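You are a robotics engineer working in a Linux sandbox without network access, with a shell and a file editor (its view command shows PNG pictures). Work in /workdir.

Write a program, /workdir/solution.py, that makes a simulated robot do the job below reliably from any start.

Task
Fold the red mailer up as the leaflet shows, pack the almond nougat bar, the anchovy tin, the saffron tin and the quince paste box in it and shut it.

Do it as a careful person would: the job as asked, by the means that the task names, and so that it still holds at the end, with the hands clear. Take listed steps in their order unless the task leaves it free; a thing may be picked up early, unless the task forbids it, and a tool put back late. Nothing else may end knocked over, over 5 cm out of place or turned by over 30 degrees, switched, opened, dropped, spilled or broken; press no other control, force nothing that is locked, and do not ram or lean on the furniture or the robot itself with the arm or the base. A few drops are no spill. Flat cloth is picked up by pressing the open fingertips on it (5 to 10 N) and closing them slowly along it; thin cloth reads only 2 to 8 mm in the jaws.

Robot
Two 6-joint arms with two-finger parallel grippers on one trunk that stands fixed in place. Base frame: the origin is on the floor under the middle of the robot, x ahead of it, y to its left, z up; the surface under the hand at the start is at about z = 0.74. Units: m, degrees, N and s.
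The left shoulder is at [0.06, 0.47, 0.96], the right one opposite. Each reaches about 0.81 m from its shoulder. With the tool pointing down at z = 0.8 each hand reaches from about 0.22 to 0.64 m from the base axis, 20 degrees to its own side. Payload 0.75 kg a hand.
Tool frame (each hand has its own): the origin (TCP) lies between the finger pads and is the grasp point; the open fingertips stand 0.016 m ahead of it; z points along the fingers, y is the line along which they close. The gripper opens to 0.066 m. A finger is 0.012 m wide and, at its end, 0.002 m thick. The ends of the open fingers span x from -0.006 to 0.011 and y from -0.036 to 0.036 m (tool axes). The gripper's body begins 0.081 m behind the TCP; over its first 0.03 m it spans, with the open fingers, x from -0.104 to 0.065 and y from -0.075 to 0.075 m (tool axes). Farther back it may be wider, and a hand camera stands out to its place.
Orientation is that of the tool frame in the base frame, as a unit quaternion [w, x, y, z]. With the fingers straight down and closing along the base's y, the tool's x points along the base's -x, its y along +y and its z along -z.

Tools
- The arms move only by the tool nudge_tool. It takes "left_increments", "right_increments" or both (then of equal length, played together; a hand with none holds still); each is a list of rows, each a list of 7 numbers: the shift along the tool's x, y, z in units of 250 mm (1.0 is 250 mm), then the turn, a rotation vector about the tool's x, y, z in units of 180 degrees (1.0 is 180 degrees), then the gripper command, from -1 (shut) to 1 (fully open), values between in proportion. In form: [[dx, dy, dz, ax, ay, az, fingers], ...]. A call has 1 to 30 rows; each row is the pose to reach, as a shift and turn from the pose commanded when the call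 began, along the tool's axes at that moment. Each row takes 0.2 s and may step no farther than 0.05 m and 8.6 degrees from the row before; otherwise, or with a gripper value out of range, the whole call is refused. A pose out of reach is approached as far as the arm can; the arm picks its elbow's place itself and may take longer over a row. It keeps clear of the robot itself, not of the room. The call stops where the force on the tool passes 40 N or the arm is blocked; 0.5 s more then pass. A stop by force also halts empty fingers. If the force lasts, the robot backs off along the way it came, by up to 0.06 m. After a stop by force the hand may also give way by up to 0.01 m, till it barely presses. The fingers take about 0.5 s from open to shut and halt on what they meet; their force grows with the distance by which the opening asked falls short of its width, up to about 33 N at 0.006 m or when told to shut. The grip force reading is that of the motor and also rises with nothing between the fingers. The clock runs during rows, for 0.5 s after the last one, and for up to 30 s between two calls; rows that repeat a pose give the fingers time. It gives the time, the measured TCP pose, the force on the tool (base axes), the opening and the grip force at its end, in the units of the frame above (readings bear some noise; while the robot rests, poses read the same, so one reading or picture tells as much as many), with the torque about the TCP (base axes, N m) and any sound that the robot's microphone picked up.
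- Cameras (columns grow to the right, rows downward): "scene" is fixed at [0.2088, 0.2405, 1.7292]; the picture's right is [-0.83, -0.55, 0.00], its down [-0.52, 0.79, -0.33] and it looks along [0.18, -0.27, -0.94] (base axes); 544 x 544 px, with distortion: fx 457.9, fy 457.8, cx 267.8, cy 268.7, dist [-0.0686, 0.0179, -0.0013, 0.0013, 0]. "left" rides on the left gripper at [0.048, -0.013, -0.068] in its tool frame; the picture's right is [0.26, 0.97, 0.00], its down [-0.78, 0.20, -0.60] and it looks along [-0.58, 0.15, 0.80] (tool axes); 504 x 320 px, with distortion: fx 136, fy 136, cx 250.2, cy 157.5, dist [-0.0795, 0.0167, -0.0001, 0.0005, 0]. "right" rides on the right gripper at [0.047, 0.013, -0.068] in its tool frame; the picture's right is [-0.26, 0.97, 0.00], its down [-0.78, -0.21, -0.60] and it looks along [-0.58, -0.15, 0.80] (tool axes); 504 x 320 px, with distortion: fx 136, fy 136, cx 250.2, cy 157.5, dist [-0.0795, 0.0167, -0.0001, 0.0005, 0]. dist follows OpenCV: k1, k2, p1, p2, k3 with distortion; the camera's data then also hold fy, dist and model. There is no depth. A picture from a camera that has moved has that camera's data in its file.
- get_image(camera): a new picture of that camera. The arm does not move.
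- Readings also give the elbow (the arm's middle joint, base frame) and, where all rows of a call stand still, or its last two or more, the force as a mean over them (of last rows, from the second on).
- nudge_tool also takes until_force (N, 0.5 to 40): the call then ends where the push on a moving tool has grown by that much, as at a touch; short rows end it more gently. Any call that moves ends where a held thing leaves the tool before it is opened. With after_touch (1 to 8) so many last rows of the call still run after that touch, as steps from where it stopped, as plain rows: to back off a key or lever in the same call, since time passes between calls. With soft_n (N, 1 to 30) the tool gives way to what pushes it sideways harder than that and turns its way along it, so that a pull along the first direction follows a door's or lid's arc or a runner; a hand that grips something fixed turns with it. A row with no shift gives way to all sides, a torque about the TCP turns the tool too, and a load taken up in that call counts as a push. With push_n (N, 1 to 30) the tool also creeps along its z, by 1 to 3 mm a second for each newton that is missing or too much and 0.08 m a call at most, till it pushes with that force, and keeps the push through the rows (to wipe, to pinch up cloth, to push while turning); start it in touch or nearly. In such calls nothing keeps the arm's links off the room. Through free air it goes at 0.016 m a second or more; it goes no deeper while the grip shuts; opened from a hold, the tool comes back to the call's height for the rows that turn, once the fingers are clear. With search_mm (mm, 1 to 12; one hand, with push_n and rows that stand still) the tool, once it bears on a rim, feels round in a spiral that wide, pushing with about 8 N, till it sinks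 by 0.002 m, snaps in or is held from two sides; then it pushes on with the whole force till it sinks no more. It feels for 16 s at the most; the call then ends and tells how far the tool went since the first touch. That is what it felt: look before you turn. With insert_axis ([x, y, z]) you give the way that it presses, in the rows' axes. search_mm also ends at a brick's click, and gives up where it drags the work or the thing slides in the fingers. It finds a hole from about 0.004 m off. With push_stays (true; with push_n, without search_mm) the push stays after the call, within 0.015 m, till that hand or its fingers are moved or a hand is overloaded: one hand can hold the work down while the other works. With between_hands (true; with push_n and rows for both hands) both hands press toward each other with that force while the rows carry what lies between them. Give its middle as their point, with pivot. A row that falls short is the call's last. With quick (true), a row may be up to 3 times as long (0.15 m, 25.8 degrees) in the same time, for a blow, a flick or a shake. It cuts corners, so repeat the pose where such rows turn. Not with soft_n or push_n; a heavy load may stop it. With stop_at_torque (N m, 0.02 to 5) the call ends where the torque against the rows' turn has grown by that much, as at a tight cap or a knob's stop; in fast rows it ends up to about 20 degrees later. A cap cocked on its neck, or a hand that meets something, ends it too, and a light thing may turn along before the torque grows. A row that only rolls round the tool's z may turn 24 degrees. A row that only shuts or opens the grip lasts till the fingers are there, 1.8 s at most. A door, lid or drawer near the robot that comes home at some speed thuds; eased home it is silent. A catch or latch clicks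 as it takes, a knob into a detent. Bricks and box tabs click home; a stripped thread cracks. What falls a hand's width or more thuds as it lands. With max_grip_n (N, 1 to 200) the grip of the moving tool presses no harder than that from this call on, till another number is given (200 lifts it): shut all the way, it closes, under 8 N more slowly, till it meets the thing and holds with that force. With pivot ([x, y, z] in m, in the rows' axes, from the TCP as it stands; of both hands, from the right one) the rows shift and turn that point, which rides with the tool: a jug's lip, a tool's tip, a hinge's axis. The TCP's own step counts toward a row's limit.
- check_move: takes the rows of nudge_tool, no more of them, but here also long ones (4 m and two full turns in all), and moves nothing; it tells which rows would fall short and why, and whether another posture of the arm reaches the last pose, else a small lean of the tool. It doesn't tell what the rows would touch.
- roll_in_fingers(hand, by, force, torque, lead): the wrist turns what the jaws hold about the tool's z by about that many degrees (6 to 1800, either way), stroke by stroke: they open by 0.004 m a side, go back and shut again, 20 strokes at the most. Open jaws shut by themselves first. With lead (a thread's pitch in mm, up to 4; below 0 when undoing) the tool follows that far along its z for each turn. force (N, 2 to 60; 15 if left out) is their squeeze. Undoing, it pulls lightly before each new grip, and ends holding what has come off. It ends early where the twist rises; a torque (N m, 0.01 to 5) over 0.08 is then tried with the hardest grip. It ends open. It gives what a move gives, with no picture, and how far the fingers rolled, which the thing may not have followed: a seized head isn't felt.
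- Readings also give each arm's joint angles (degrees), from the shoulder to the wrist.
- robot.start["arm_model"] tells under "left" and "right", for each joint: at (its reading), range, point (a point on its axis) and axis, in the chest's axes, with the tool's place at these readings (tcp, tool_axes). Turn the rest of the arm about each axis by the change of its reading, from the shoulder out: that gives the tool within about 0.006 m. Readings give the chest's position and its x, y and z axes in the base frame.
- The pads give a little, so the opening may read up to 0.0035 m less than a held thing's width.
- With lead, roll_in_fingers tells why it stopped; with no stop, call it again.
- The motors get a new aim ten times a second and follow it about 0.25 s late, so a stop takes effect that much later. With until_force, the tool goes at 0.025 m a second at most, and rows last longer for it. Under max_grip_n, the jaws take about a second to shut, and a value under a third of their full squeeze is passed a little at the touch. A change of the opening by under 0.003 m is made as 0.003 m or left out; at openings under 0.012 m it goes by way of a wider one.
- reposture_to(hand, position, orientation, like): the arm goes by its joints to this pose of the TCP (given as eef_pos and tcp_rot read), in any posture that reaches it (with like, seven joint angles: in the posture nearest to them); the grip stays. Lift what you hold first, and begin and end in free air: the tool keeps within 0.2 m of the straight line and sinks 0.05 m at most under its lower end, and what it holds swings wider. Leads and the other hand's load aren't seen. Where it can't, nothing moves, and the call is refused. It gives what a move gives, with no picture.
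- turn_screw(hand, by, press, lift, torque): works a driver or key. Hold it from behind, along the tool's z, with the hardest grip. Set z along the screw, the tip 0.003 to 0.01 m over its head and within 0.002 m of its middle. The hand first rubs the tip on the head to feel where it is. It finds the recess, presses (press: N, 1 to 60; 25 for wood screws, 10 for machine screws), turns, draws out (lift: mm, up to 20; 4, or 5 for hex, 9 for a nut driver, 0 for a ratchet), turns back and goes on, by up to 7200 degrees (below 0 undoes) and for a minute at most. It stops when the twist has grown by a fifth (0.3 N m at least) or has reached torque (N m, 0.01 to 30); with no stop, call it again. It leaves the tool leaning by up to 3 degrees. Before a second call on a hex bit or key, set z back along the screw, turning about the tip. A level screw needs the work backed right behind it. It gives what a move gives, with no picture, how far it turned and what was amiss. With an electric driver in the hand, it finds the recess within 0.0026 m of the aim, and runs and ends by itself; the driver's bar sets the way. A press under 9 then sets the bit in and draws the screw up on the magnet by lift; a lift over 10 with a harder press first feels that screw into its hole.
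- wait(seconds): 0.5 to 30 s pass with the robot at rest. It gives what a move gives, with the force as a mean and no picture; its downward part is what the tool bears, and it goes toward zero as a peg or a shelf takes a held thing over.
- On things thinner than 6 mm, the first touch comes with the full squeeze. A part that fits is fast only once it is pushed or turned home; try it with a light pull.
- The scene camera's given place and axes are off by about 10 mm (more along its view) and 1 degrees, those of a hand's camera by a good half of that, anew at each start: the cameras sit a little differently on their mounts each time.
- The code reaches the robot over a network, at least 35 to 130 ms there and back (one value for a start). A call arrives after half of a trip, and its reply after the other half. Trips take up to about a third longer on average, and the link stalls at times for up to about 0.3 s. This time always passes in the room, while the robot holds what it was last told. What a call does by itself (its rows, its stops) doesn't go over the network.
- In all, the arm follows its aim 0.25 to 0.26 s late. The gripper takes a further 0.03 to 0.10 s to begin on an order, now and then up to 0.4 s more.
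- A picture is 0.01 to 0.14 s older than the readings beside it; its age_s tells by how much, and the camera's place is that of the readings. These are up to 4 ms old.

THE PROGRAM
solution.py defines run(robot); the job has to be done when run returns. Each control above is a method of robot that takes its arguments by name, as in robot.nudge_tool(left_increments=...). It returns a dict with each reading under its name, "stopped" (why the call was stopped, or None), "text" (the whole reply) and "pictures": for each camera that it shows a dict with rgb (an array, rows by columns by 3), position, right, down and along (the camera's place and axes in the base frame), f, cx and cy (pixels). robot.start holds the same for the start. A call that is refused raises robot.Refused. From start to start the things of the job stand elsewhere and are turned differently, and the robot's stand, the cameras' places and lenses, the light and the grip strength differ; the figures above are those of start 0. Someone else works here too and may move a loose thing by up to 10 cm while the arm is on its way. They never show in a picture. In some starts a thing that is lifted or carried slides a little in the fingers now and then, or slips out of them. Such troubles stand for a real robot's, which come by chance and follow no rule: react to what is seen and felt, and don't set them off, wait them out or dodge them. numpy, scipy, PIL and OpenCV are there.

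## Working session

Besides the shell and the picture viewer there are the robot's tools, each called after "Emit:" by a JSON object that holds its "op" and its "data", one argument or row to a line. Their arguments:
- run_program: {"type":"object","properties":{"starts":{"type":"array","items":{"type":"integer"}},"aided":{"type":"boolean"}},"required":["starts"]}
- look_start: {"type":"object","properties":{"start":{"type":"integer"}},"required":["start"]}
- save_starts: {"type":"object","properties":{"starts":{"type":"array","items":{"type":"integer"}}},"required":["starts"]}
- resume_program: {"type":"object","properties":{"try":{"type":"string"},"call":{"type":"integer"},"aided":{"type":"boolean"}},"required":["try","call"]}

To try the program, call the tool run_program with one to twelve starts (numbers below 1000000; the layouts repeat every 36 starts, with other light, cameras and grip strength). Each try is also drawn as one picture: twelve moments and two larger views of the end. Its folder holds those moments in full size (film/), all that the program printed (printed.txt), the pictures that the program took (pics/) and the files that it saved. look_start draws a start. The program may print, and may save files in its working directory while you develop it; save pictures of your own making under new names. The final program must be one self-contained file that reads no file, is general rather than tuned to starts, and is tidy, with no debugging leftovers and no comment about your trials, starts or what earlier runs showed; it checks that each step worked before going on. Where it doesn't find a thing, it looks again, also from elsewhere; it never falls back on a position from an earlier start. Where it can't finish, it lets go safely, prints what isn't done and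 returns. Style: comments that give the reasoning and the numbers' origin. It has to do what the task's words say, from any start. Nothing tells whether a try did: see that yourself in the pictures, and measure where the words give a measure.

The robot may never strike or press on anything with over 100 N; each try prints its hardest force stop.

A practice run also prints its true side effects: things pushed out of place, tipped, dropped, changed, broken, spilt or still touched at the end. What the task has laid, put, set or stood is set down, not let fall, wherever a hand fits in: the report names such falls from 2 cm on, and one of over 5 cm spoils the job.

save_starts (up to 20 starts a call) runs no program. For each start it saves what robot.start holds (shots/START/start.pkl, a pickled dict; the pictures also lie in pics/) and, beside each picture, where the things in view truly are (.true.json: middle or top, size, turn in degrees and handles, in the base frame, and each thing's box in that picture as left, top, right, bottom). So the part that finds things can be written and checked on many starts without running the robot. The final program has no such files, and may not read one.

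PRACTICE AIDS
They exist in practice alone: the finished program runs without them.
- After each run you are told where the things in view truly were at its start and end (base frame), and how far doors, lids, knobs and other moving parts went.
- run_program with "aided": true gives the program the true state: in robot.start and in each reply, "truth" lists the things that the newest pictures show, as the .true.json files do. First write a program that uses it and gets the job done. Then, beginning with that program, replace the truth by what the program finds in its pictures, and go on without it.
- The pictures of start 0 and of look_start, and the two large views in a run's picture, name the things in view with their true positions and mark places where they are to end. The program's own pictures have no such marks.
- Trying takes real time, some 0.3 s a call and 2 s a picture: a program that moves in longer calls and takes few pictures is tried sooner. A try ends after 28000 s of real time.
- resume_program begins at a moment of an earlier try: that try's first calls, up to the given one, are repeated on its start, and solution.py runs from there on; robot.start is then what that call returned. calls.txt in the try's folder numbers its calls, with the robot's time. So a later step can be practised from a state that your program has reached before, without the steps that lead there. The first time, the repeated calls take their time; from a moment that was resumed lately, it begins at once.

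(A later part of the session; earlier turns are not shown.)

Emit:
{"op": "run_program", "data": {
  "starts": [0,13],
  "aided": true
}}

```text
start 0: the program ran to its end; ended at 383 s after 161 calls; force stops 1, the hardest at 40 N; side effects: parcel left side is still touched; parcel left inner is still touched; picture: runs/027_start0/film.png
truly, at the start (base frame, m): red mailer middle [0.35, 0.148, 0.741], turned -80.0 degrees; almond nougat bar middle [0.328, -0.225, 0.752], turned 67.0 degrees; red mailer inside top [0.354, 0.149, 0.743], turned -80.0 degrees; anchovy tin middle [0.4, -0.255, 0.752], turned 67.0 degrees; saffron tin middle [0.476, -0.333, 0.752], turned 157.0 degrees; quince paste box middle [0.508, -0.255, 0.752], turned 157.0 degrees; red mailer right outer wall middle [0.372, 0.023, 0.741], turned to -0.0 degrees (shut 90.0, open 0.0); red mailer right front ear middle [0.286, 0.014, 0.741], turned to -0.0 degrees (shut 90.0, open 0.0); red mailer right wall top middle [0.378, -0.009, 0.741], turned to 0.0 degrees (shut 90.0, open 0.0); red mailer front wall middle [0.264, 0.133, 0.741], turned to 0.0 degrees (shut 90.0, open 0.0); red mailer right back ear middle [0.457, 0.044, 0.741], turned to 0.0 degrees (shut 90.0, open 0.0); red mailer right inner wall middle [0.384, -0.04, 0.741], turned to 0.0 degrees (shut 90.0, open 0.0); red mailer back wall middle [0.437, 0.164, 0.741], turned to -0.0 degrees (shut 90.0, open 0.0); black treats tray middle [0.418, -0.263, 0.746], turned 67.0 degrees; red mailer left outer wall middle [0.328, 0.274, 0.741], turned to -0.0 degrees (shut 90.0, open 0.0); red mailer right lid wing middle [0.542, 0.072, 0.741], turned to 0.0 degrees (shut 90.0, open 0.0)
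truly, at the end (base frame, m): red mailer middle [0.425, 0.161, 0.741], turned -94.0 degrees; almond nougat bar middle [0.328, -0.225, 0.752], turned 67.0 degrees; red mailer inside top [0.429, 0.161, 0.743], turned -94.0 degrees; anchovy tin middle [0.4, -0.255, 0.752], turned 67.0 degrees; saffron tin middle [0.476, -0.333, 0.752], turned 157.0 degrees; quince paste box middle [0.508, -0.255, 0.752], turned 157.0 degrees; red mailer right inner wall middle [0.412, -0.03, 0.741], turned to 0.1 degrees (shut 90.0, open 0.0); red mailer right wall top middle [0.414, 0.001, 0.742], turned to -0.1 degrees (shut 90.0, open 0.0); red mailer left wall top middle [0.431, 0.242, 0.799], turned to 48.9 degrees (shut 90.0, open 0.0); red mailer left inner wall middle [0.429, 0.211, 0.797], turned to 34.9 degrees (shut 90.0, open 0.0); red mailer left front ear middle [0.376, 0.241, 0.775], turned to 134.5 degrees (shut 90.0, open 0.0); red mailer right outer wall middle [0.417, 0.034, 0.742], turned to 0.0 degrees (shut 90.0, open 0.0); red mailer left outer wall middle [0.432, 0.252, 0.77], turned to 103.7 degrees (shut 90.0, open 0.0); red mailer right front ear middle [0.344, 0.045, 0.765], turned to -5.8 degrees (shut 90.0, open 0.0); red mailer left back ear middle [0.485, 0.234, 0.775], turned to 134.7 degrees (shut 90.0, open 0.0); red mailer front wall middle [0.354, 0.166, 0.767], turned to 63.5 degrees (shut 90.0, open 0.0)
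truly, parts that move: red mailer right outer wall turns from 90 (shut) to 0 (open) degrees: -0 at the start, -0.3 to 4.6 on the way, 0 at the end; red mailer right front ear turns from 90 (shut) to 0 (open) degrees: -0 at the start, -8.5 to 1.1 on the way, -5.8 at the end; red mailer right wall top turns from 90 (shut) to 0 (open) degrees: 0 at the start, -0.3 to 0.4 on the way, -0.1 at the end; red mailer front wall turns from 90 (shut) to 0 (open) degrees: 0 at the start, -0.5 to 144.9 on the way, 63.5 at the end; red mailer right back ear turns from 90 (shut) to 0 (open) degrees: 0 at the start, -12.1 to 0.3 on the way, -8.9 at the end; red mailer right inner wall turns from 90 (shut) to 0 (open) degrees: 0 at the start, 0 to 0.5 on the way, 0.1 at the end; red mailer back wall turns from 90 (shut) to 0 (open) degrees: -0 at the start, -0 to 146.8 on the way, 99 at the end; red mailer left outer wall turns from 90 (shut) to 0 (open) degrees: -0 at the start, -3.4 to 106.7 on the way, 103.7 at the end
1] yaw -18 tilt 0 est [  0.42    0.172 -18.284] back 87/87, LBE 4/3
#69 drag: box [0.415, 0.173, 0.741] yaw -18 tilt 0 est [  0.42    0.172 -18.284] back 87/87, LBE 4/3
#82 pushed table 1.2 at [-85.6 148.7   1.5] aim [-86.1 135.7   1.8] F [5. 6. 2.]
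#85 : box [0.413, 0.173, 0.742] yaw -17 tilt 0 est [  0.421   0.173 -17.896] LFE 28/27, RBE -12/-12
width 0.0018
#103 : box [0.41, 0.173, 0.741] yaw -2 tilt 0 est [ 0.416  0.17  -2.191] front 87/86, back 82/83, LFE 4/4, LBE 4/4
#103 drag: box [0.41, 0.173, 0.741] yaw -2 tilt 0 est [ 0.416  0.17  -2.191] front 87/86, back 82/83, LFE 4/4, LBE 4/4
#113 peek: box [0.41, 0.172, 0.743] yaw -2 tilt 1 est [ 0.417  0.173 -2.397] LBE 47/5, LO -3/0, RFE -8/-8, RBE -12/-12
#115 peek: box [0.409, 0.171, 0.742] yaw -1 tilt 0 est [ 0.417  0.173 -2.397] back 99/83, LBE 22/5, LO -2/0, RFE -8/-8, RBE -12/-12
0.0069
#121 : box [0.399, 0.17, 0.742] yaw 1 tilt 0 est [0.404 0.168 0.879] LFE 4/4, LBE 12/78, RFE -8/-10, RBE -12/-12
#128 peek: box [0.413, 0.167, 0.743] yaw -2 tilt 1 est [0.408 0.158 1.223] front 108/79, LFE 15/2, LO -3/0, RFE -8/-8, RBE -12/-9
#130 peek: box [0.413, 0.168, 0.742] yaw -2 tilt 0 est [0.408 0.158 1.223] front 104/79, LFE 12/2, LBE 12/78, RFE -8/-8, RBE -12/-9
0.0081
#136 : box [0.417, 0.168, 0.742] yaw -3 tilt 0 est [ 0.424  0.166 -3.451] LFE 4/75, RFE -8/-9, RBE -12/-11
#146 pushed table 0.9 at [-35.6 221.6   1.1] aim [-39.4 209.6   0.7] F [-1.  7.  4.]
#148 peek: box [0.416, 0.168, 0.742] yaw -3 tilt 0 est [ 0.425  0.167 -3.369] LFE 4/75, LBE 12/77, LO 3/0, LR 44/0, LI 15/0, RFE -8/-10, RBE -12/-13
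#150 peek: box [0.418, 0.167, 0.752] yaw -3 tilt 5 est [ 0.425  0.167 -3.369] LFE 5/75, LBE 14/77, LO 3/0, LR 86/0, LI 12/0, RFE -8/-10, RBE -11/-13, RO 4/0
#152 peek: box [0.423, 0.158, 0.742] yaw -3 tilt 0 est [ 0.425  0.167 -3.369] front 31/87, LFE 111/75, LO 91/0, LR 71/0, LI 21/0, RFE -3/-10, RBE -6/-13
#156 : box [0.422, 0.16, 0.742] yaw -3 tilt 0 est [ 0.429  0.159 -3.779] LFE 56/75, LO 43/42, LR 45/30, LI 7/28, RFE -6/-11, RBE -9/-10
#160 peek: box [0.422, 0.16, 0.741] yaw -3 tilt 0 est [ 0.429  0.159 -3.779] front 63/86, LFE 134/75, LBE 146/77, LO 107/42, LR 35/30, LI 52/28, RFE -6/-11
STOP 161 stopped in row 3 (left hand): the force on the tool passed i
FAIL [('main', 1084), ('roll_flap', 984), ('go', 238), ('play', 289)] Failed('stopped in row 3 (left hand): the force on the tool passed its limit at 40 N (the readings are from after the stop); the commanded pose is now the measured one')
real 1430

start 13: the program ran to its end; ended at 364 s after 151 calls; force stops 1, the hardest at 40 N; side effects: parcel left inner is still touched; picture: runs/027_start13/film.png
truly, at the start (base frame, m): red mailer middle [0.406, 0.235, 0.741], turned -82.0 degrees; almond nougat bar middle [0.448, -0.284, 0.752], turned 155.0 degrees; red mailer inside top [0.41, 0.236, 0.743], turned -82.0 degrees; anchovy tin middle [0.481, -0.213, 0.752], turned 155.0 degrees; saffron tin middle [0.561, -0.141, 0.752], turned -115.0 degrees; quince paste box middle [0.485, -0.105, 0.752], turned -115.0 degrees; black treats tray middle [0.489, -0.195, 0.746], turned 155.0 degrees; red mailer right front ear middle [0.338, 0.103, 0.741], turned to -0.0 degrees (shut 90.0, open 0.0); red mailer front wall middle [0.319, 0.222, 0.741], turned to 0.0 degrees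 (shut 90.0, open 0.0); red mailer right outer wall middle [0.425, 0.109, 0.741], turned to -0.0 degrees (shut 90.0, open 0.0); red mailer right wall top middle [0.429, 0.077, 0.741], turned to 0.0 degrees (shut 90.0, open 0.0); red mailer right inner wall middle [0.434, 0.045, 0.741], turned to 0.0 degrees (shut 90.0, open 0.0); red mailer right back ear middle [0.509, 0.128, 0.741], turned to 0.0 degrees (shut 90.0, open 0.0); red mailer left front ear middle [0.303, 0.342, 0.741], turned to -0.0 degrees (shut 90.0, open 0.0); red mailer back wall middle [0.494, 0.248, 0.741], turned to -0.0 degrees (shut 90.0, open 0.0); red mailer left outer wall middle [0.388, 0.361, 0.741], turned to -0.0 degrees (shut 90.0, open 0.0)
truly, at the end (base frame, m): red mailer middle [0.429, 0.198, 0.741], turned -91.0 degrees; almond nougat bar middle [0.448, -0.285, 0.752], turned 155.0 degrees; red mailer inside top [0.433, 0.198, 0.743], turned -91.0 degrees; anchovy tin middle [0.481, -0.214, 0.752], turned 155.0 degrees; saffron tin middle [0.561, -0.141, 0.752], turned -115.0 degrees; quince paste box middle [0.485, -0.106, 0.752], turned -115.0 degrees; red mailer right wall top middle [0.427, 0.038, 0.742], turned to -0.2 degrees (shut 90.0, open 0.0); red mailer right inner wall middle [0.426, 0.007, 0.742], turned to 0.1 degrees (shut 90.0, open 0.0); red mailer right outer wall middle [0.427, 0.071, 0.742], turned to 0.0 degrees (shut 90.0, open 0.0); red mailer left inner wall middle [0.431, 0.328, 0.801], turned to 8.6 degrees (shut 90.0, open 0.0); red mailer left front ear middle [0.363, 0.315, 0.772], turned to 38.2 degrees (shut 90.0, open 0.0); red mailer left wall top middle [0.431, 0.345, 0.774], turned to 83.4 degrees (shut 90.0, open 0.0); red mailer left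 outer wall middle [0.431, 0.322, 0.756], turned to 30.6 degrees (shut 90.0, open 0.0); red mailer right front ear middle [0.347, 0.078, 0.76], turned to -4.7 degrees (shut 90.0, open 0.0); red mailer right back ear middle [0.506, 0.076, 0.761], turned to -6.0 degrees (shut 90.0, open 0.0); red mailer left back ear middle [0.491, 0.308, 0.776], turned to 52.4 degrees (shut 90.0, open 0.0)
truly, parts that move: red mailer right front ear turns from 90 (shut) to 0 (open) degrees: -0 at the start, -10.3 to 1.1 on the way, -4.7 at the end; red mailer front wall turns from 90 (shut) to 0 (open) degrees: 0 at the start, 0 to 145.9 on the way, 114.6 at the end; red mailer right outer wall turns from 90 (shut) to 0 (open) degrees: -0 at the start, -0.3 to 4.5 on the way, 0 at the end; red mailer right wall top turns from 90 (shut) to 0 (open) degrees: 0 at the start, -0.2 to 0.4 on the way, -0.2 at the end; red mailer right inner wall turns from 90 (shut) to 0 (open) degrees: 0 at the start, 0 to 0.5 on the way, 0.1 at the end; red mailer right back ear turns from 90 (shut) to 0 (open) degrees: 0 at the start, -11.8 to 0.3 on the way, -6 at the end; red mailer left front ear turns from 90 (shut) to 0 (open) degrees: -0 at the start, -30.5 to 64.4 on the way, 38.2 at the end; red mailer back wall turns from 90 (shut) to 0 (open) degrees: -0 at the start, -0.1 to 146.6 on the way, 101.4 at the end
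#36 start: box [0.406, 0.235, 0.741] yaw 8 tilt 0 est [0.408 0.232 8.082] 
#48 pushed table 1.8 at [ 79.7 149.6   1.9] aim [ 67.9 133.    0.2] F [6. 7. 2.]
#51 : box [0.404, 0.234, 0.742] yaw 9 tilt 0 est [0.408 0.232 8.633] LBE 28/28
width 0.0018
#69 : box [0.413, 0.22, 0.741] yaw -21 tilt 0 est [  0.415   0.218 -21.082] back 87/87, LBE 4/4
#69 drag: box [0.413, 0.22, 0.741] yaw -21 tilt 0 est [  0.415   0.218 -21.082] back 87/87, LBE 4/4
#82 pushed table 1.8 at [-84.8 148.6   2.1] aim [-82.6 136.    2.9] F [-0.  8.  2.]
#85 : box [0.412, 0.22, 0.742] yaw -21 tilt 0 est [  0.413   0.217 -20.625] LFE 30/28, RBE -12/-0
width 0.0018
#103 : box [0.418, 0.218, 0.741] yaw 0 tilt 0 est [ 0.42   0.216 -0.582] front 87/88, back 82/83, LFE 4/5, LBE 4/5
#103 drag: box [0.418, 0.218, 0.741] yaw 0 tilt 0 est [ 0.42   0.216 -0.582] front 87/88, back 82/83, LFE 4/5, LBE 4/5
#113 peek: box [0.417, 0.217, 0.744] yaw 0 tilt 1 est [ 0.419  0.217 -0.676] LBE 49/5, LO -4/0, RFE -10/-7, RBE -12/-0
#115 peek: box [0.416, 0.216, 0.743] yaw 0 tilt 1 est [ 0.419  0.217 -0.676] back 101/83, LBE 23/5, LO -3/0, RFE -10/-7, RBE -12/-0
0.0074
#121 : box [0.405, 0.215, 0.742] yaw 3 tilt 0 est [0.408 0.214 3.123] LBE 13/84, RFE -10/-9, RBE -12/-0
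#128 peek: box [0.415, 0.213, 0.745] yaw 1 tilt 2 est [0.409 0.2   3.117] front 122/85, LFE 12/10, LO -6/0, RFE -10/-9, RBE -12/-0, RO 2/0
#130 peek: box [0.415, 0.213, 0.742] yaw 1 tilt 0 est [0.409 0.2   3.117] front 114/85, LFE 7/10, LBE 13/84, LO -2/0, RFE -10/-9, RBE -12/-0
0.0071
#136 : box [0.421, 0.214, 0.742] yaw -1 tilt 0 est [ 0.423  0.211 -0.822] LFE 4/81, RFE -10/-9, RBE -12/-0
#146 pushed table 1.5 at [-35.5 221.5   1.6] aim [-37.7 210.4   2.2] F [-0.  6.  3.]
#148 peek: box [0.42, 0.214, 0.742] yaw -1 tilt 0 est [ 0.423  0.212 -1.123] LFE 5/81, LBE 13/86, LO 3/0, LR 44/0, LI 15/0, RFE -10/-9, RBE -12/-0
#150 peek: box [0.421, 0.213, 0.751] yaw -1 tilt 5 est [ 0.423  0.212 -1.123] LFE 5/81, LBE 15/86, LO 3/0, LR 86/0, LI 12/0, RFE -10/-9, RBE -11/-0, RO 4/0
STOP 151 stopped in row 6 (left hand): the force on the tool passed i
FAIL [('main', 1083), ('curl_flap', 965), ('go', 238), ('play', 289)] Failed('stopped in row 6 (left hand): the force on the tool passed its limit at 40 N (the readings are from after the stop); the commanded pose is now the measured one')
real 1347
```

```bash
cd /workdir && ls && wc -l p/*.py src/*.py
```

```text
dry.py
exp
mk.py
p
pics
pv.py
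runs
shots
solution.py
src
start0
v
   65 p/10_math.py
  128 p/20_arm.py
   96 p/30_move.py
  142 p/40_mailer.py
  156 p/50_view.py
  135 p/60_watch.py
  267 p/70_fold.py
   34 src/a2.py
   34 src/an.py
   31 src/col.py
   23 src/dev.py
   48 src/dev2.py
   54 src/dev3.py
  103 src/devlib.py
   39 src/vis0.py
 1355 total
```

```bash
cd /workdir && cat p/10_math.py p/20_arm.py p/30_move.py p/40_mailer.py
```

```text
import cv2
import numpy as np
from scipy import ndimage

TABLE = 0.74        # height of the table top (m), from the task sheet
CARD = 0.0026       # thickness of the mailer's board
MM = 0.001
X, Y, Z = np.eye(3)


class Failed(Exception):
    """A step that could not be made to work."""


def vec(*parts):
    return np.array(parts, float)


def unit(v):
    return np.asarray(v, float) / np.linalg.norm(v)


def rotation(v):
    """Matrix of a rotation vector (radians)."""
    return cv2.Rodrigues(np.asarray(v, float))[0]


def rotvec(R):
    return cv2.Rodrigues(np.ascontiguousarray(R))[0].ravel()


def about(axis, degrees):
    return rotation(unit(axis) * np.radians(degrees))


def squared_up(R):
    """The rotation nearest to a matrix of rounded readings."""
    u, _, v = np.linalg.svd(R)
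    return u @ v


def from_quat(q):
    w, v = q[0], np.asarray(q[1:], float)
    return rotation(unit(v) * 2 * np.arctan2(np.linalg.norm(v), w))


def to_quat(R):
    v = rotvec(R)
    half = np.linalg.norm(v) / 2
    return [float(np.cos(half)), *map(float, unit(v) * np.sin(half))]


def tool_frame(fingers, closing):
    """Tool orientation from the way the fingers point and (roughly) the line they close along."""
    z = unit(fingers)
    y = unit(closing - z * (z @ closing))
    return np.column_stack([np.cross(y, z), y, z])


def cosd(a):
    return np.cos(np.radians(a))


def sind(a):
    return np.sin(np.radians(a))


# ---------------------------------------------------------------- arms

JOINTS = [0, 1, 3, 4, 5, 6]     # the readings list a seventh joint that never turns
TIP = vec(0.0025, 0, 0.016)     # middle of the shut fingertips, tool axes
STIFFNESS = vec(50, 230, 200, 70, 37, 10)   # N m per radian, estimated from how far the joints give


class Arm:
    """Kinematics of one arm, and the errors of its readings.

    `errors` holds the 6 joints' zero offsets, the shift (3) and tilt (2) of the arm's foot,
    and the shift (3) and turn (3) of the hand camera on its mount."""

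    def __init__(self, start, name):
        model, chest = start["arm_model"][name], np.array(start["chest position"])
        self.name = name
        self.zero = np.radians(np.array(model["at"])[JOINTS])
        self.limits = np.radians(np.array(model["range"])[JOINTS])
        self.points = np.array(model["point"])[JOINTS] + chest
        self.axes = np.array([unit(model["axis"][i]) for i in JOINTS])
        self.tcp = np.array(model["tcp"]) + chest
        self.tool = squared_up(np.array(model["tool_axes"]).T)
        self.shoulder = self.points[1]
        self.errors = np.zeros(17)
        self.aim = self.joints(start)       # the readings that the arm is meant to have
        self.way = np.zeros(6)              # which way each joint last turned, -1 to 1
        self.commanded = self.read(start)   # the pose that nudge_tool's rows start from
        self.fingers = 1.0
        (p, R), view = self.commanded, View(start["pictures"][name])
        self.mount = R.T @ (view.eye - p), R.T @ view.R

    def read(self, reply):
        return np.array(reply[self.name + "_eef_pos"]), from_quat(reply[self.name + "_tcp_rot"])

    def chain(self, q):
        """TCP position and orientation, and a point and the axis of each joint."""
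        R, t, points, axes = np.eye(3), np.zeros(3), [], []
        for point, axis, angle in zip(self.points, self.axes, q - self.zero):
            points.append(R @ point + t)
            axes.append(R @ axis)
            R = R @ rotation(axis * angle)
            t = points[-1] - R @ point
        return R @ self.tcp + t, R @ self.tool, np.array(points), np.array(axes)

    def solve(self, p, R, q):
        """Joint angles near q that give this pose, or None."""
        for _ in range(80):
            at, turned, points, axes = self.chain(q)
            miss = np.r_[p - at, 0.3 * rotvec(R @ turned.T)]
            if np.linalg.norm(miss) < 2e-5:
                return q
            J = np.vstack([np.cross(axes, at - points).T, 0.3 * axes.T])
            step = J.T @ np.linalg.solve(J @ J.T + 1e-6 * np.eye(6), miss)
            q = q + step * min(1, 0.3 / np.abs(step).max())
        return None

    def joints(self, reply):
        """Joint angles, refined by the TCP reading, which has more digits."""
        q = np.radians(np.array(reply[self.name + "_joint angles"])[JOINTS])
        refined = self.solve(*self.read(reply), q)
        return q if refined is None else refined

    def pose(self, q, errors=None):
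        """True TCP pose at these joint readings."""
        e = self.errors if errors is None else errors
        (p, R), tilt = self.chain(q + e[:6])[:2], rotation(vec(*e[9:11], 0))
        return self.points[0] + tilt @ (p - self.points[0]) + e[6:9], tilt @ R

    def camera(self, q, errors=None):
        """True place and axes of the hand camera at these joint readings."""
        e = self.errors if errors is None else errors
        p, R = self.pose(q, e)
        return p + R @ (self.mount[0] + e[11:14]), R @ rotation(e[14:]) @ self.mount[1]

    def reach(self, p, R, q):
        """Joint readings near q at which the TCP truly has this pose, or None."""
        e, untilt = self.errors, rotation(-vec(*self.errors[9:11], 0))
        q = self.solve(self.points[0] + untilt @ (p - e[6:9] - self.points[0]), untilt @ R, q + e[:6])
        if q is None:
            return None
        q = q - e[:6]
        return q if ((q > self.limits[:, 0] + 0.03) & (q < self.limits[:, 1] - 0.02)).all() else None

    def command(self, q, way):
        """What to ask of the joints so that they come to rest at q, turning that way.

        They trail by their friction, which grows with the load, and droop under the links'
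        weight. The figures are a fit to readings of free moves."""
        p, R, points, axes = self.chain(q)
        links = ((points[1] + points[2]) / 2, 7.8, 1), ((points[2] + points[4]) / 2, 10.8, 2), (p - 0.12 * R[:, 2], 9.8, 5)
        load = np.array([sum(-weight * np.cross(axes[i], middle - points[i])[2] for middle, weight, last in links if i <= last)
                         for i in range(6)])
        friction = vec(0.26, 0.09, 0.31, 0.12, 0.08, 0.31) + vec(0, 0.07, 0.02, 0, 0.1, 0) * np.abs(load)
        return q + np.radians(way * friction - vec(0, 0.13, 0.12, 0.5, 0.4, 0) * load)

    def pressing(self, p, R, force, point=TIP):
        """The pose to aim for so that the soft joints press with this force (N) at the pose given."""
        q = self.reach(p, R, self.aim)
        if q is None:
            raise Failed(f"the {self.name} hand can't reach {p.round(3)}")
        at, turned, points, axes = self.chain(q)
        return self.pose(q + np.cross(axes, at + turned @ point - points) @ force / STIFFNESS)

    def posture(self, p, R, flipped=False):
        """Joint readings for this true pose with the elbow up, or None.

        Flipped, the forearm is rolled over, which shifts the wrist's range of roll by half a turn."""
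        wrist = p - 0.2 * R[:, 2] - self.shoulder
        q = np.radians(vec(0, 20, 90, 0, 60, 0))
        _, seed, points, axes = self.chain(q)
        ahead, rolls = points[4] - self.shoulder, np.sign(axes[5] @ seed[:, 2])
        q[0] = axes[0, 2] * (np.arctan2(wrist[1], wrist[0]) - np.arctan2(ahead[1], ahead[0]))
        turn = self.chain(q)[1].T @ R
        q[5] = rolls * np.arctan2(turn[1, 0] - turn[0, 1], turn[0, 0] + turn[1, 1])
        q = self.solve(p, R, q)
        if q is None:
            return None
        if q[4] > 0 if flipped else q[4] < 0 and np.cos(q[3]) < 0:
            q = q * vec(1, 1, 1, 1, -1, 1) + vec(0, 0, 0, np.pi, 0, np.pi)
        return self.reach(p, R, (q + np.pi) % (2 * np.pi) - np.pi)

    def natural(self, p, tilt, roll=0.0, lean=0.0):
        """Orientation with the fingers tilted away from the shoulder, as reaches farthest."""
        out = unit((p - self.shoulder) * vec(1, 1, 0))
        side = np.cross(Z, out)
        return about(out, lean) @ tool_frame(out * sind(tilt) - Z * cosd(tilt), side) @ about(Z, roll)


class Mover:
    """Moves the hands through true poses, making up for the errors of the readings and for
    the joints' friction."""

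    def __init__(self, robot):
        self.robot, self.reply = robot, robot.start
        self.left, self.right = Arm(robot.start, "left"), Arm(robot.start, "right")

    def where(self, arm):
        """True TCP pose, from the last readings."""
        return arm.pose(arm.joints(self.reply))

    def take_over(self, arm):
        """Have the robot go by its joints to the arm's aim, which also makes the commanded pose known."""
        p, R = arm.commanded = arm.chain(arm.command(arm.aim, 0))[:2]
        self.reply = self.robot.reposture_to(hand=arm.name, position=[float(v) for v in p], orientation=to_quat(R),
                                             like=[float(v) for v in np.insert(np.degrees(arm.aim), 2, 0)])

    def go(self, paths, step=0.04, turn=7.5, hold=1, **options):
        """Play way points (position, orientation, fingers; None keeps) for one hand or both."""
        now = {arm: (*arm.pose(arm.aim), arm.fingers) for arm in paths}
        rows = {arm: [] for arm in paths}
        state = {arm: (arm.aim, arm.way) for arm in paths}
        for i in range(max(map(len, paths.values()))):
            goal = {arm: [old if new is None else new for old, new in zip(now[arm], path[min(i, len(path) - 1)])]
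                    for arm, path in paths.items()}
            swing = {arm: rotvec(now[arm][1].T @ goal[arm][1]) for arm in paths}
            count = int(np.ceil(max(0.5, *(max(np.linalg.norm(goal[arm][0] - now[arm][0]) / step,
                                               np.degrees(np.linalg.norm(swing[arm])) / turn) for arm in paths))))
            for arm in paths:
                (p, R, _), (q, way) = now[arm], state[arm]
                for part in np.arange(1, count + 1) / count:
                    at = p + (goal[arm][0] - p) * part
                    new = arm.reach(at, R @ rotation(swing[arm] * part), q)
                    if new is None:
                        raise Failed(f"the {arm.name} hand can't reach {at.round(3)}")
                    q, way = new, np.clip(way + (new - q) / np.radians(0.08), -1, 1)
                    rows[arm].append((arm.command(q, way), goal[arm][2]))
                state[arm] = q, way
            now = goal
        for arm in paths:
            arm.aim, arm.way = state[arm]
        self.play({arm: part + part[-1:] * hold for arm, part in rows.items()}, **options)

    def travel(self, goals, flipped=False):
        """Turn the joints evenly to a pose for each hand: for long ways through free air."""
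        ends = {arm: arm.posture(p, R, flipped) for arm, (p, R, _) in goals.items()}
        for arm, q in ends.items():
            if q is None:
                raise Failed(f"the {arm.name} hand can't reach {goals[arm][0].round(3)}")
            if q[4] * arm.aim[4] < 0:   # rows can't lead through a straight wrist
                arm.aim, arm.way = q, np.zeros(6)
                self.take_over(arm)
        count = 1 + int(max((np.abs(q - arm.aim) / np.radians(vec(5, 5, 6, 7, 7, 7.5))).max() for arm, q in ends.items()))
        rows = {}
        for arm, q in ends.items():
            arm.way = np.clip(arm.way + (q - arm.aim) / np.radians(0.08), -1, 1)
            fingers = arm.fingers if goals[arm][2] is None else goals[arm][2]
            rows[arm] = [(arm.command(arm.aim + (q - arm.aim) * min(1, i / count), arm.way), fingers)
                         for i in range(1, count + 2)]
            arm.aim = q
        self.play(rows)

    def play(self, rows, **options):
        """Send rows of (joint command, fingers), split up to keep within nudge_tool's limits."""
        poses = {arm: [] for arm in rows}
        last = {arm: arm.commanded for arm in rows}
        for i in range(len(next(iter(rows.values())))):
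            new = {arm: arm.chain(rows[arm][i][0])[:2] for arm in rows}
            swing = {arm: rotvec(last[arm][1].T @ new[arm][1]) for arm in rows}
            count = 1 + int(max(max(np.linalg.norm(new[arm][0] - last[arm][0]) / 0.049,
                                    np.degrees(np.linalg.norm(swing[arm])) / 8.5) for arm in rows))
            for arm in rows:
                p, R = last[arm]
                poses[arm] += [(p + (new[arm][0] - p) * part, R @ rotation(swing[arm] * part), rows[arm][i][1])
                               for part in np.arange(1, count + 1) / count]
            last = new
        while any(poses.values()):
            # A row's turn is a rotation vector from the call's start, so it has to stay under 180 degrees.
            count = 30
            while any(np.trace(arm.commanded[1].T @ R) < -0.85 for arm in rows for _, R, _ in poses[arm][:count]):
                count -= 1
            increments = {}
            for arm in rows:
                (p0, R0), sent, poses[arm] = arm.commanded, poses[arm][:count], poses[arm][count:]
                increments[arm.name + "_increments"] = [
                    [float(v) for v in (*R0.T @ (p - p0) / 0.25, *rotvec(R0.T @ R) / np.pi, fingers)]
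                    for p, R, fingers in sent]
                arm.commanded, arm.fingers = sent[-1][:2], sent[-1][2]
            self.reply = self.robot.nudge_tool(**increments, **options)
            if self.reply["stopped"] or "out of reach" in self.reply["text"]:
                for arm in rows:    # the robot now holds the pose where it stands
                    arm.commanded, arm.aim, arm.way = arm.read(self.reply), arm.joints(self.reply), np.zeros(6)
                raise Failed(self.reply["stopped"] or "a pose was out of reach")


# ---------------------------------------------------------------- the mailer's shape
# Mailer axes: origin under the middle of its floor, x toward the lid, y left, z up.
# Outlines and creases are in mm, measured on the flat blank.

def mirrored(half):
    return half + [(x, -y) for x, y in half[::-1]]


def blank():
    """name: (parent, a point of the crease, direction from the crease into the panel, outline)"""
    panels = {
        "floor": (None, (0, 0), (1, 0), mirrored([(-59, 94.9), (-59, 98.3), (59, 98.3), (59, 94.9)])),
        "front": ("floor", (-59, 0), (-1, 0), mirrored([(-106.5, 3), (-109, 7.5), (-113, 10), (-116.2, 10.5),
                                                        (-116.2, 94.9), (-59, 94.9)])),
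        "back": ("floor", (59, 0), (1, 0), mirrored([(59, 94.9), (116.2, 94.9), (117, 87.1)])),
        "lid": ("back", (117, 0), (1, 0), mirrored([(117, 87.1), (231, 87.1), (231.6, 81.7)])),
        "tuck": ("lid", (231.6, 0), (1, 0), mirrored([(231.6, 81.7), (265, 81.7), (272, 80.3), (277.5, 76.5),
                                                      (281.4, 70.6), (282.8, 63.7)])),
    }
    ear = [(61, 94.9), (61, 146), (65, 149.7), (97.8, 149.7), (111, 126), (114, 94.9)]
    wing = [(119, 87.1), (124.5, 102.5), (135.3, 115.7), (150.5, 127), (167.4, 135.8), (207, 135.8), (223, 87.1)]
    for side, s in (("left", 1), ("right", -1)):
        for name, parent, crease, outline in (
                ("front ear", "front", 94.9, [(-x, y) for x, y in ear]),
                ("back ear", "back", 94.9, ear),
                ("wing", "lid", 87.1, wing),
                ("outer", "floor", 98.3, [(-59, 98.3), (-59, 156.3), (59, 156.3), (59, 98.3)]),
                ("rim", side + " outer", 156.3, [(-55.5, 156.3), (-55.3, 163), (55.3, 163), (55.5, 156.3)]),
                ("inner", side + " rim", 163, [(-55.3, 163), (-53.6, 218.7), (53.6, 218.7), (55.3, 163)])):
            panels[f"{side} {name}"] = parent, (0, s * crease), (0, s), [(x, s * y) for x, y in outline]
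    return panels


PANELS = blank()
NAMES = list(PANELS)
GRID, GRID_ORIGIN = 0.25, vec(-125, -230)   # mm: cell and corner of the map of the blank


def panel_map():
    """Which panel (its number + 1) lies at each cell of the flat blank."""
    cells = np.zeros((1680, 1840), np.uint8)
    fill = lambda outline, value: cv2.fillPoly(
        cells, [np.round((np.array(outline) - GRID_ORIGIN)[:, ::-1] / GRID * 16).astype(np.int32)], value, shift=4)
    for i, name in enumerate(NAMES):
        fill(PANELS[name][3], i + 1)
    for sx in (1, -1):
        for sy in (1, -1):      # the slots that the tabs click into
            fill([(sx * x, sy * y) for x, y in ((18.5, 88.9), (18.5, 93.7), (43, 93.7), (43, 88.9))], 0)
    return cells


PANEL_MAP = panel_map()


def panel_at(flat):
    cell = np.round((flat[..., :2] / MM - GRID_ORIGIN) / GRID).clip(0, vec(*PANEL_MAP.shape) - 1).astype(int)
    return PANEL_MAP[cell[..., 0], cell[..., 1]].astype(int) - 1


def edge_samples():
    """Points every 4 mm along the panels' outlines, their directions, and their panels."""
    points, directions, owners = [], [], []
    for i, name in enumerate(NAMES):
        outline = np.array([(x, y, 0) for x, y in PANELS[name][3]]) * MM
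        for a, b in zip(outline, np.roll(outline, -1, 0)):
            count = int(np.linalg.norm(b - a) / (4 * MM))
            for part in (np.arange(count) + 0.5) / max(count, 1):
                point = a + (b - a) * part
                beside = panel_at(point + np.outer([1, -1], np.cross(unit(b - a), Z)) * 0.6 * MM)
                if beside.max() == i or beside.min() < 0:   # a crease is sampled once only
                    points.append(point)
                    directions.append(unit(b - a))
                    owners.append(i)
    return np.array(points), np.array(directions), np.array(owners)


EDGE_POINTS, EDGE_DIRECTIONS, EDGE_OWNERS = edge_samples()
CORNERS = np.array([(x, y, 0) for name in NAMES for x, y in PANELS[name][3]]) * MM
CORNER_OWNERS = np.array([i for i, name in enumerate(NAMES) for _ in PANELS[name][3]])
CORNER_ENDS = np.cumsum(np.bincount(CORNER_OWNERS))


def carries(crease, panel):
    return panel is not None and (panel == crease or carries(crease, PANELS[panel][0]))


CARRIES = np.array([[carries(crease, panel) for crease in NAMES] for panel in NAMES])


class Mailer:
    """Where the mailer lies and how far each crease is folded (degrees, 0 is flat)."""

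    def __init__(self, x, y, yaw):
        self.place = vec(x, y, yaw)
        self.folds = dict.fromkeys(NAMES[1:], 0.0)

    def copy(self, **folds):
        other = Mailer(*self.place)
        other.folds = {**self.folds, **folds}
        return other

    @property
    def axes(self):
        return about(Z, self.place[2])

    def point(self, x, y, z):
        """Base-frame position of a point given in mailer axes (mm)."""
        return vec(*self.place[:2], TABLE) + self.axes @ vec(x, y, z) * MM

    def frames(self):
        """For each panel: rotation and shift from the flat blank to the base frame, and its crease."""
        out = {"floor": (self.axes, self.point(0, 0, CARD / MM / 2), self.point(0, 0, 0), Z)}
        for name in NAMES[1:]:
            parent, on, into, _ = PANELS[name]
            R, t = out[parent][:2]
            on, axis = vec(*on, 0) * MM, vec(into[1], -into[0], 0)
            turned = R @ rotation(axis * np.radians(self.folds[name]))
            out[name] = turned, t + R @ on - turned @ on, t + R @ on, R @ axis
        return [np.array(part) for part in zip(*out.values())]

    def corners(self):
        turns, shifts = self.frames()[:2]
        return np.einsum("nij,nj->ni", turns[CORNER_OWNERS], CORNERS) + shifts[CORNER_OWNERS]

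    def on_panel(self, name, flat, R):
        """Base-frame position and orientation of a pose given on the flat blank (mm)."""
        turn, shift = (part[NAMES.index(name)] for part in self.frames()[:2])
        return turn @ vec(*flat) * MM + shift, turn @ R

    def cast(self, eye, rays):
        """What rays meet: 1 for a red face, 0 for a brown cut edge or nothing; and how far off."""
        red, depth = np.zeros(rays.shape[:-1]), np.full(rays.shape[:-1], np.inf)
        for i, (R, t) in enumerate(zip(*self.frames()[:2])):
            start, along = (eye - t) @ R, rays @ R
            slope = np.where(np.abs(along[..., 2]) < 1e-6, 1e-6, along[..., 2])
            for face, level in ((0, -1), (0, 0), (1, 1)):
                far = (level * np.sign(start[2]) * CARD / 2 - start[2]) / slope
                hit = (panel_at(start + along * far[..., None]) == i) & (far > 0) & (far < depth + face * 0.5 * MM)
                red[hit], depth[hit] = face, far[hit]
        return red, depth
```

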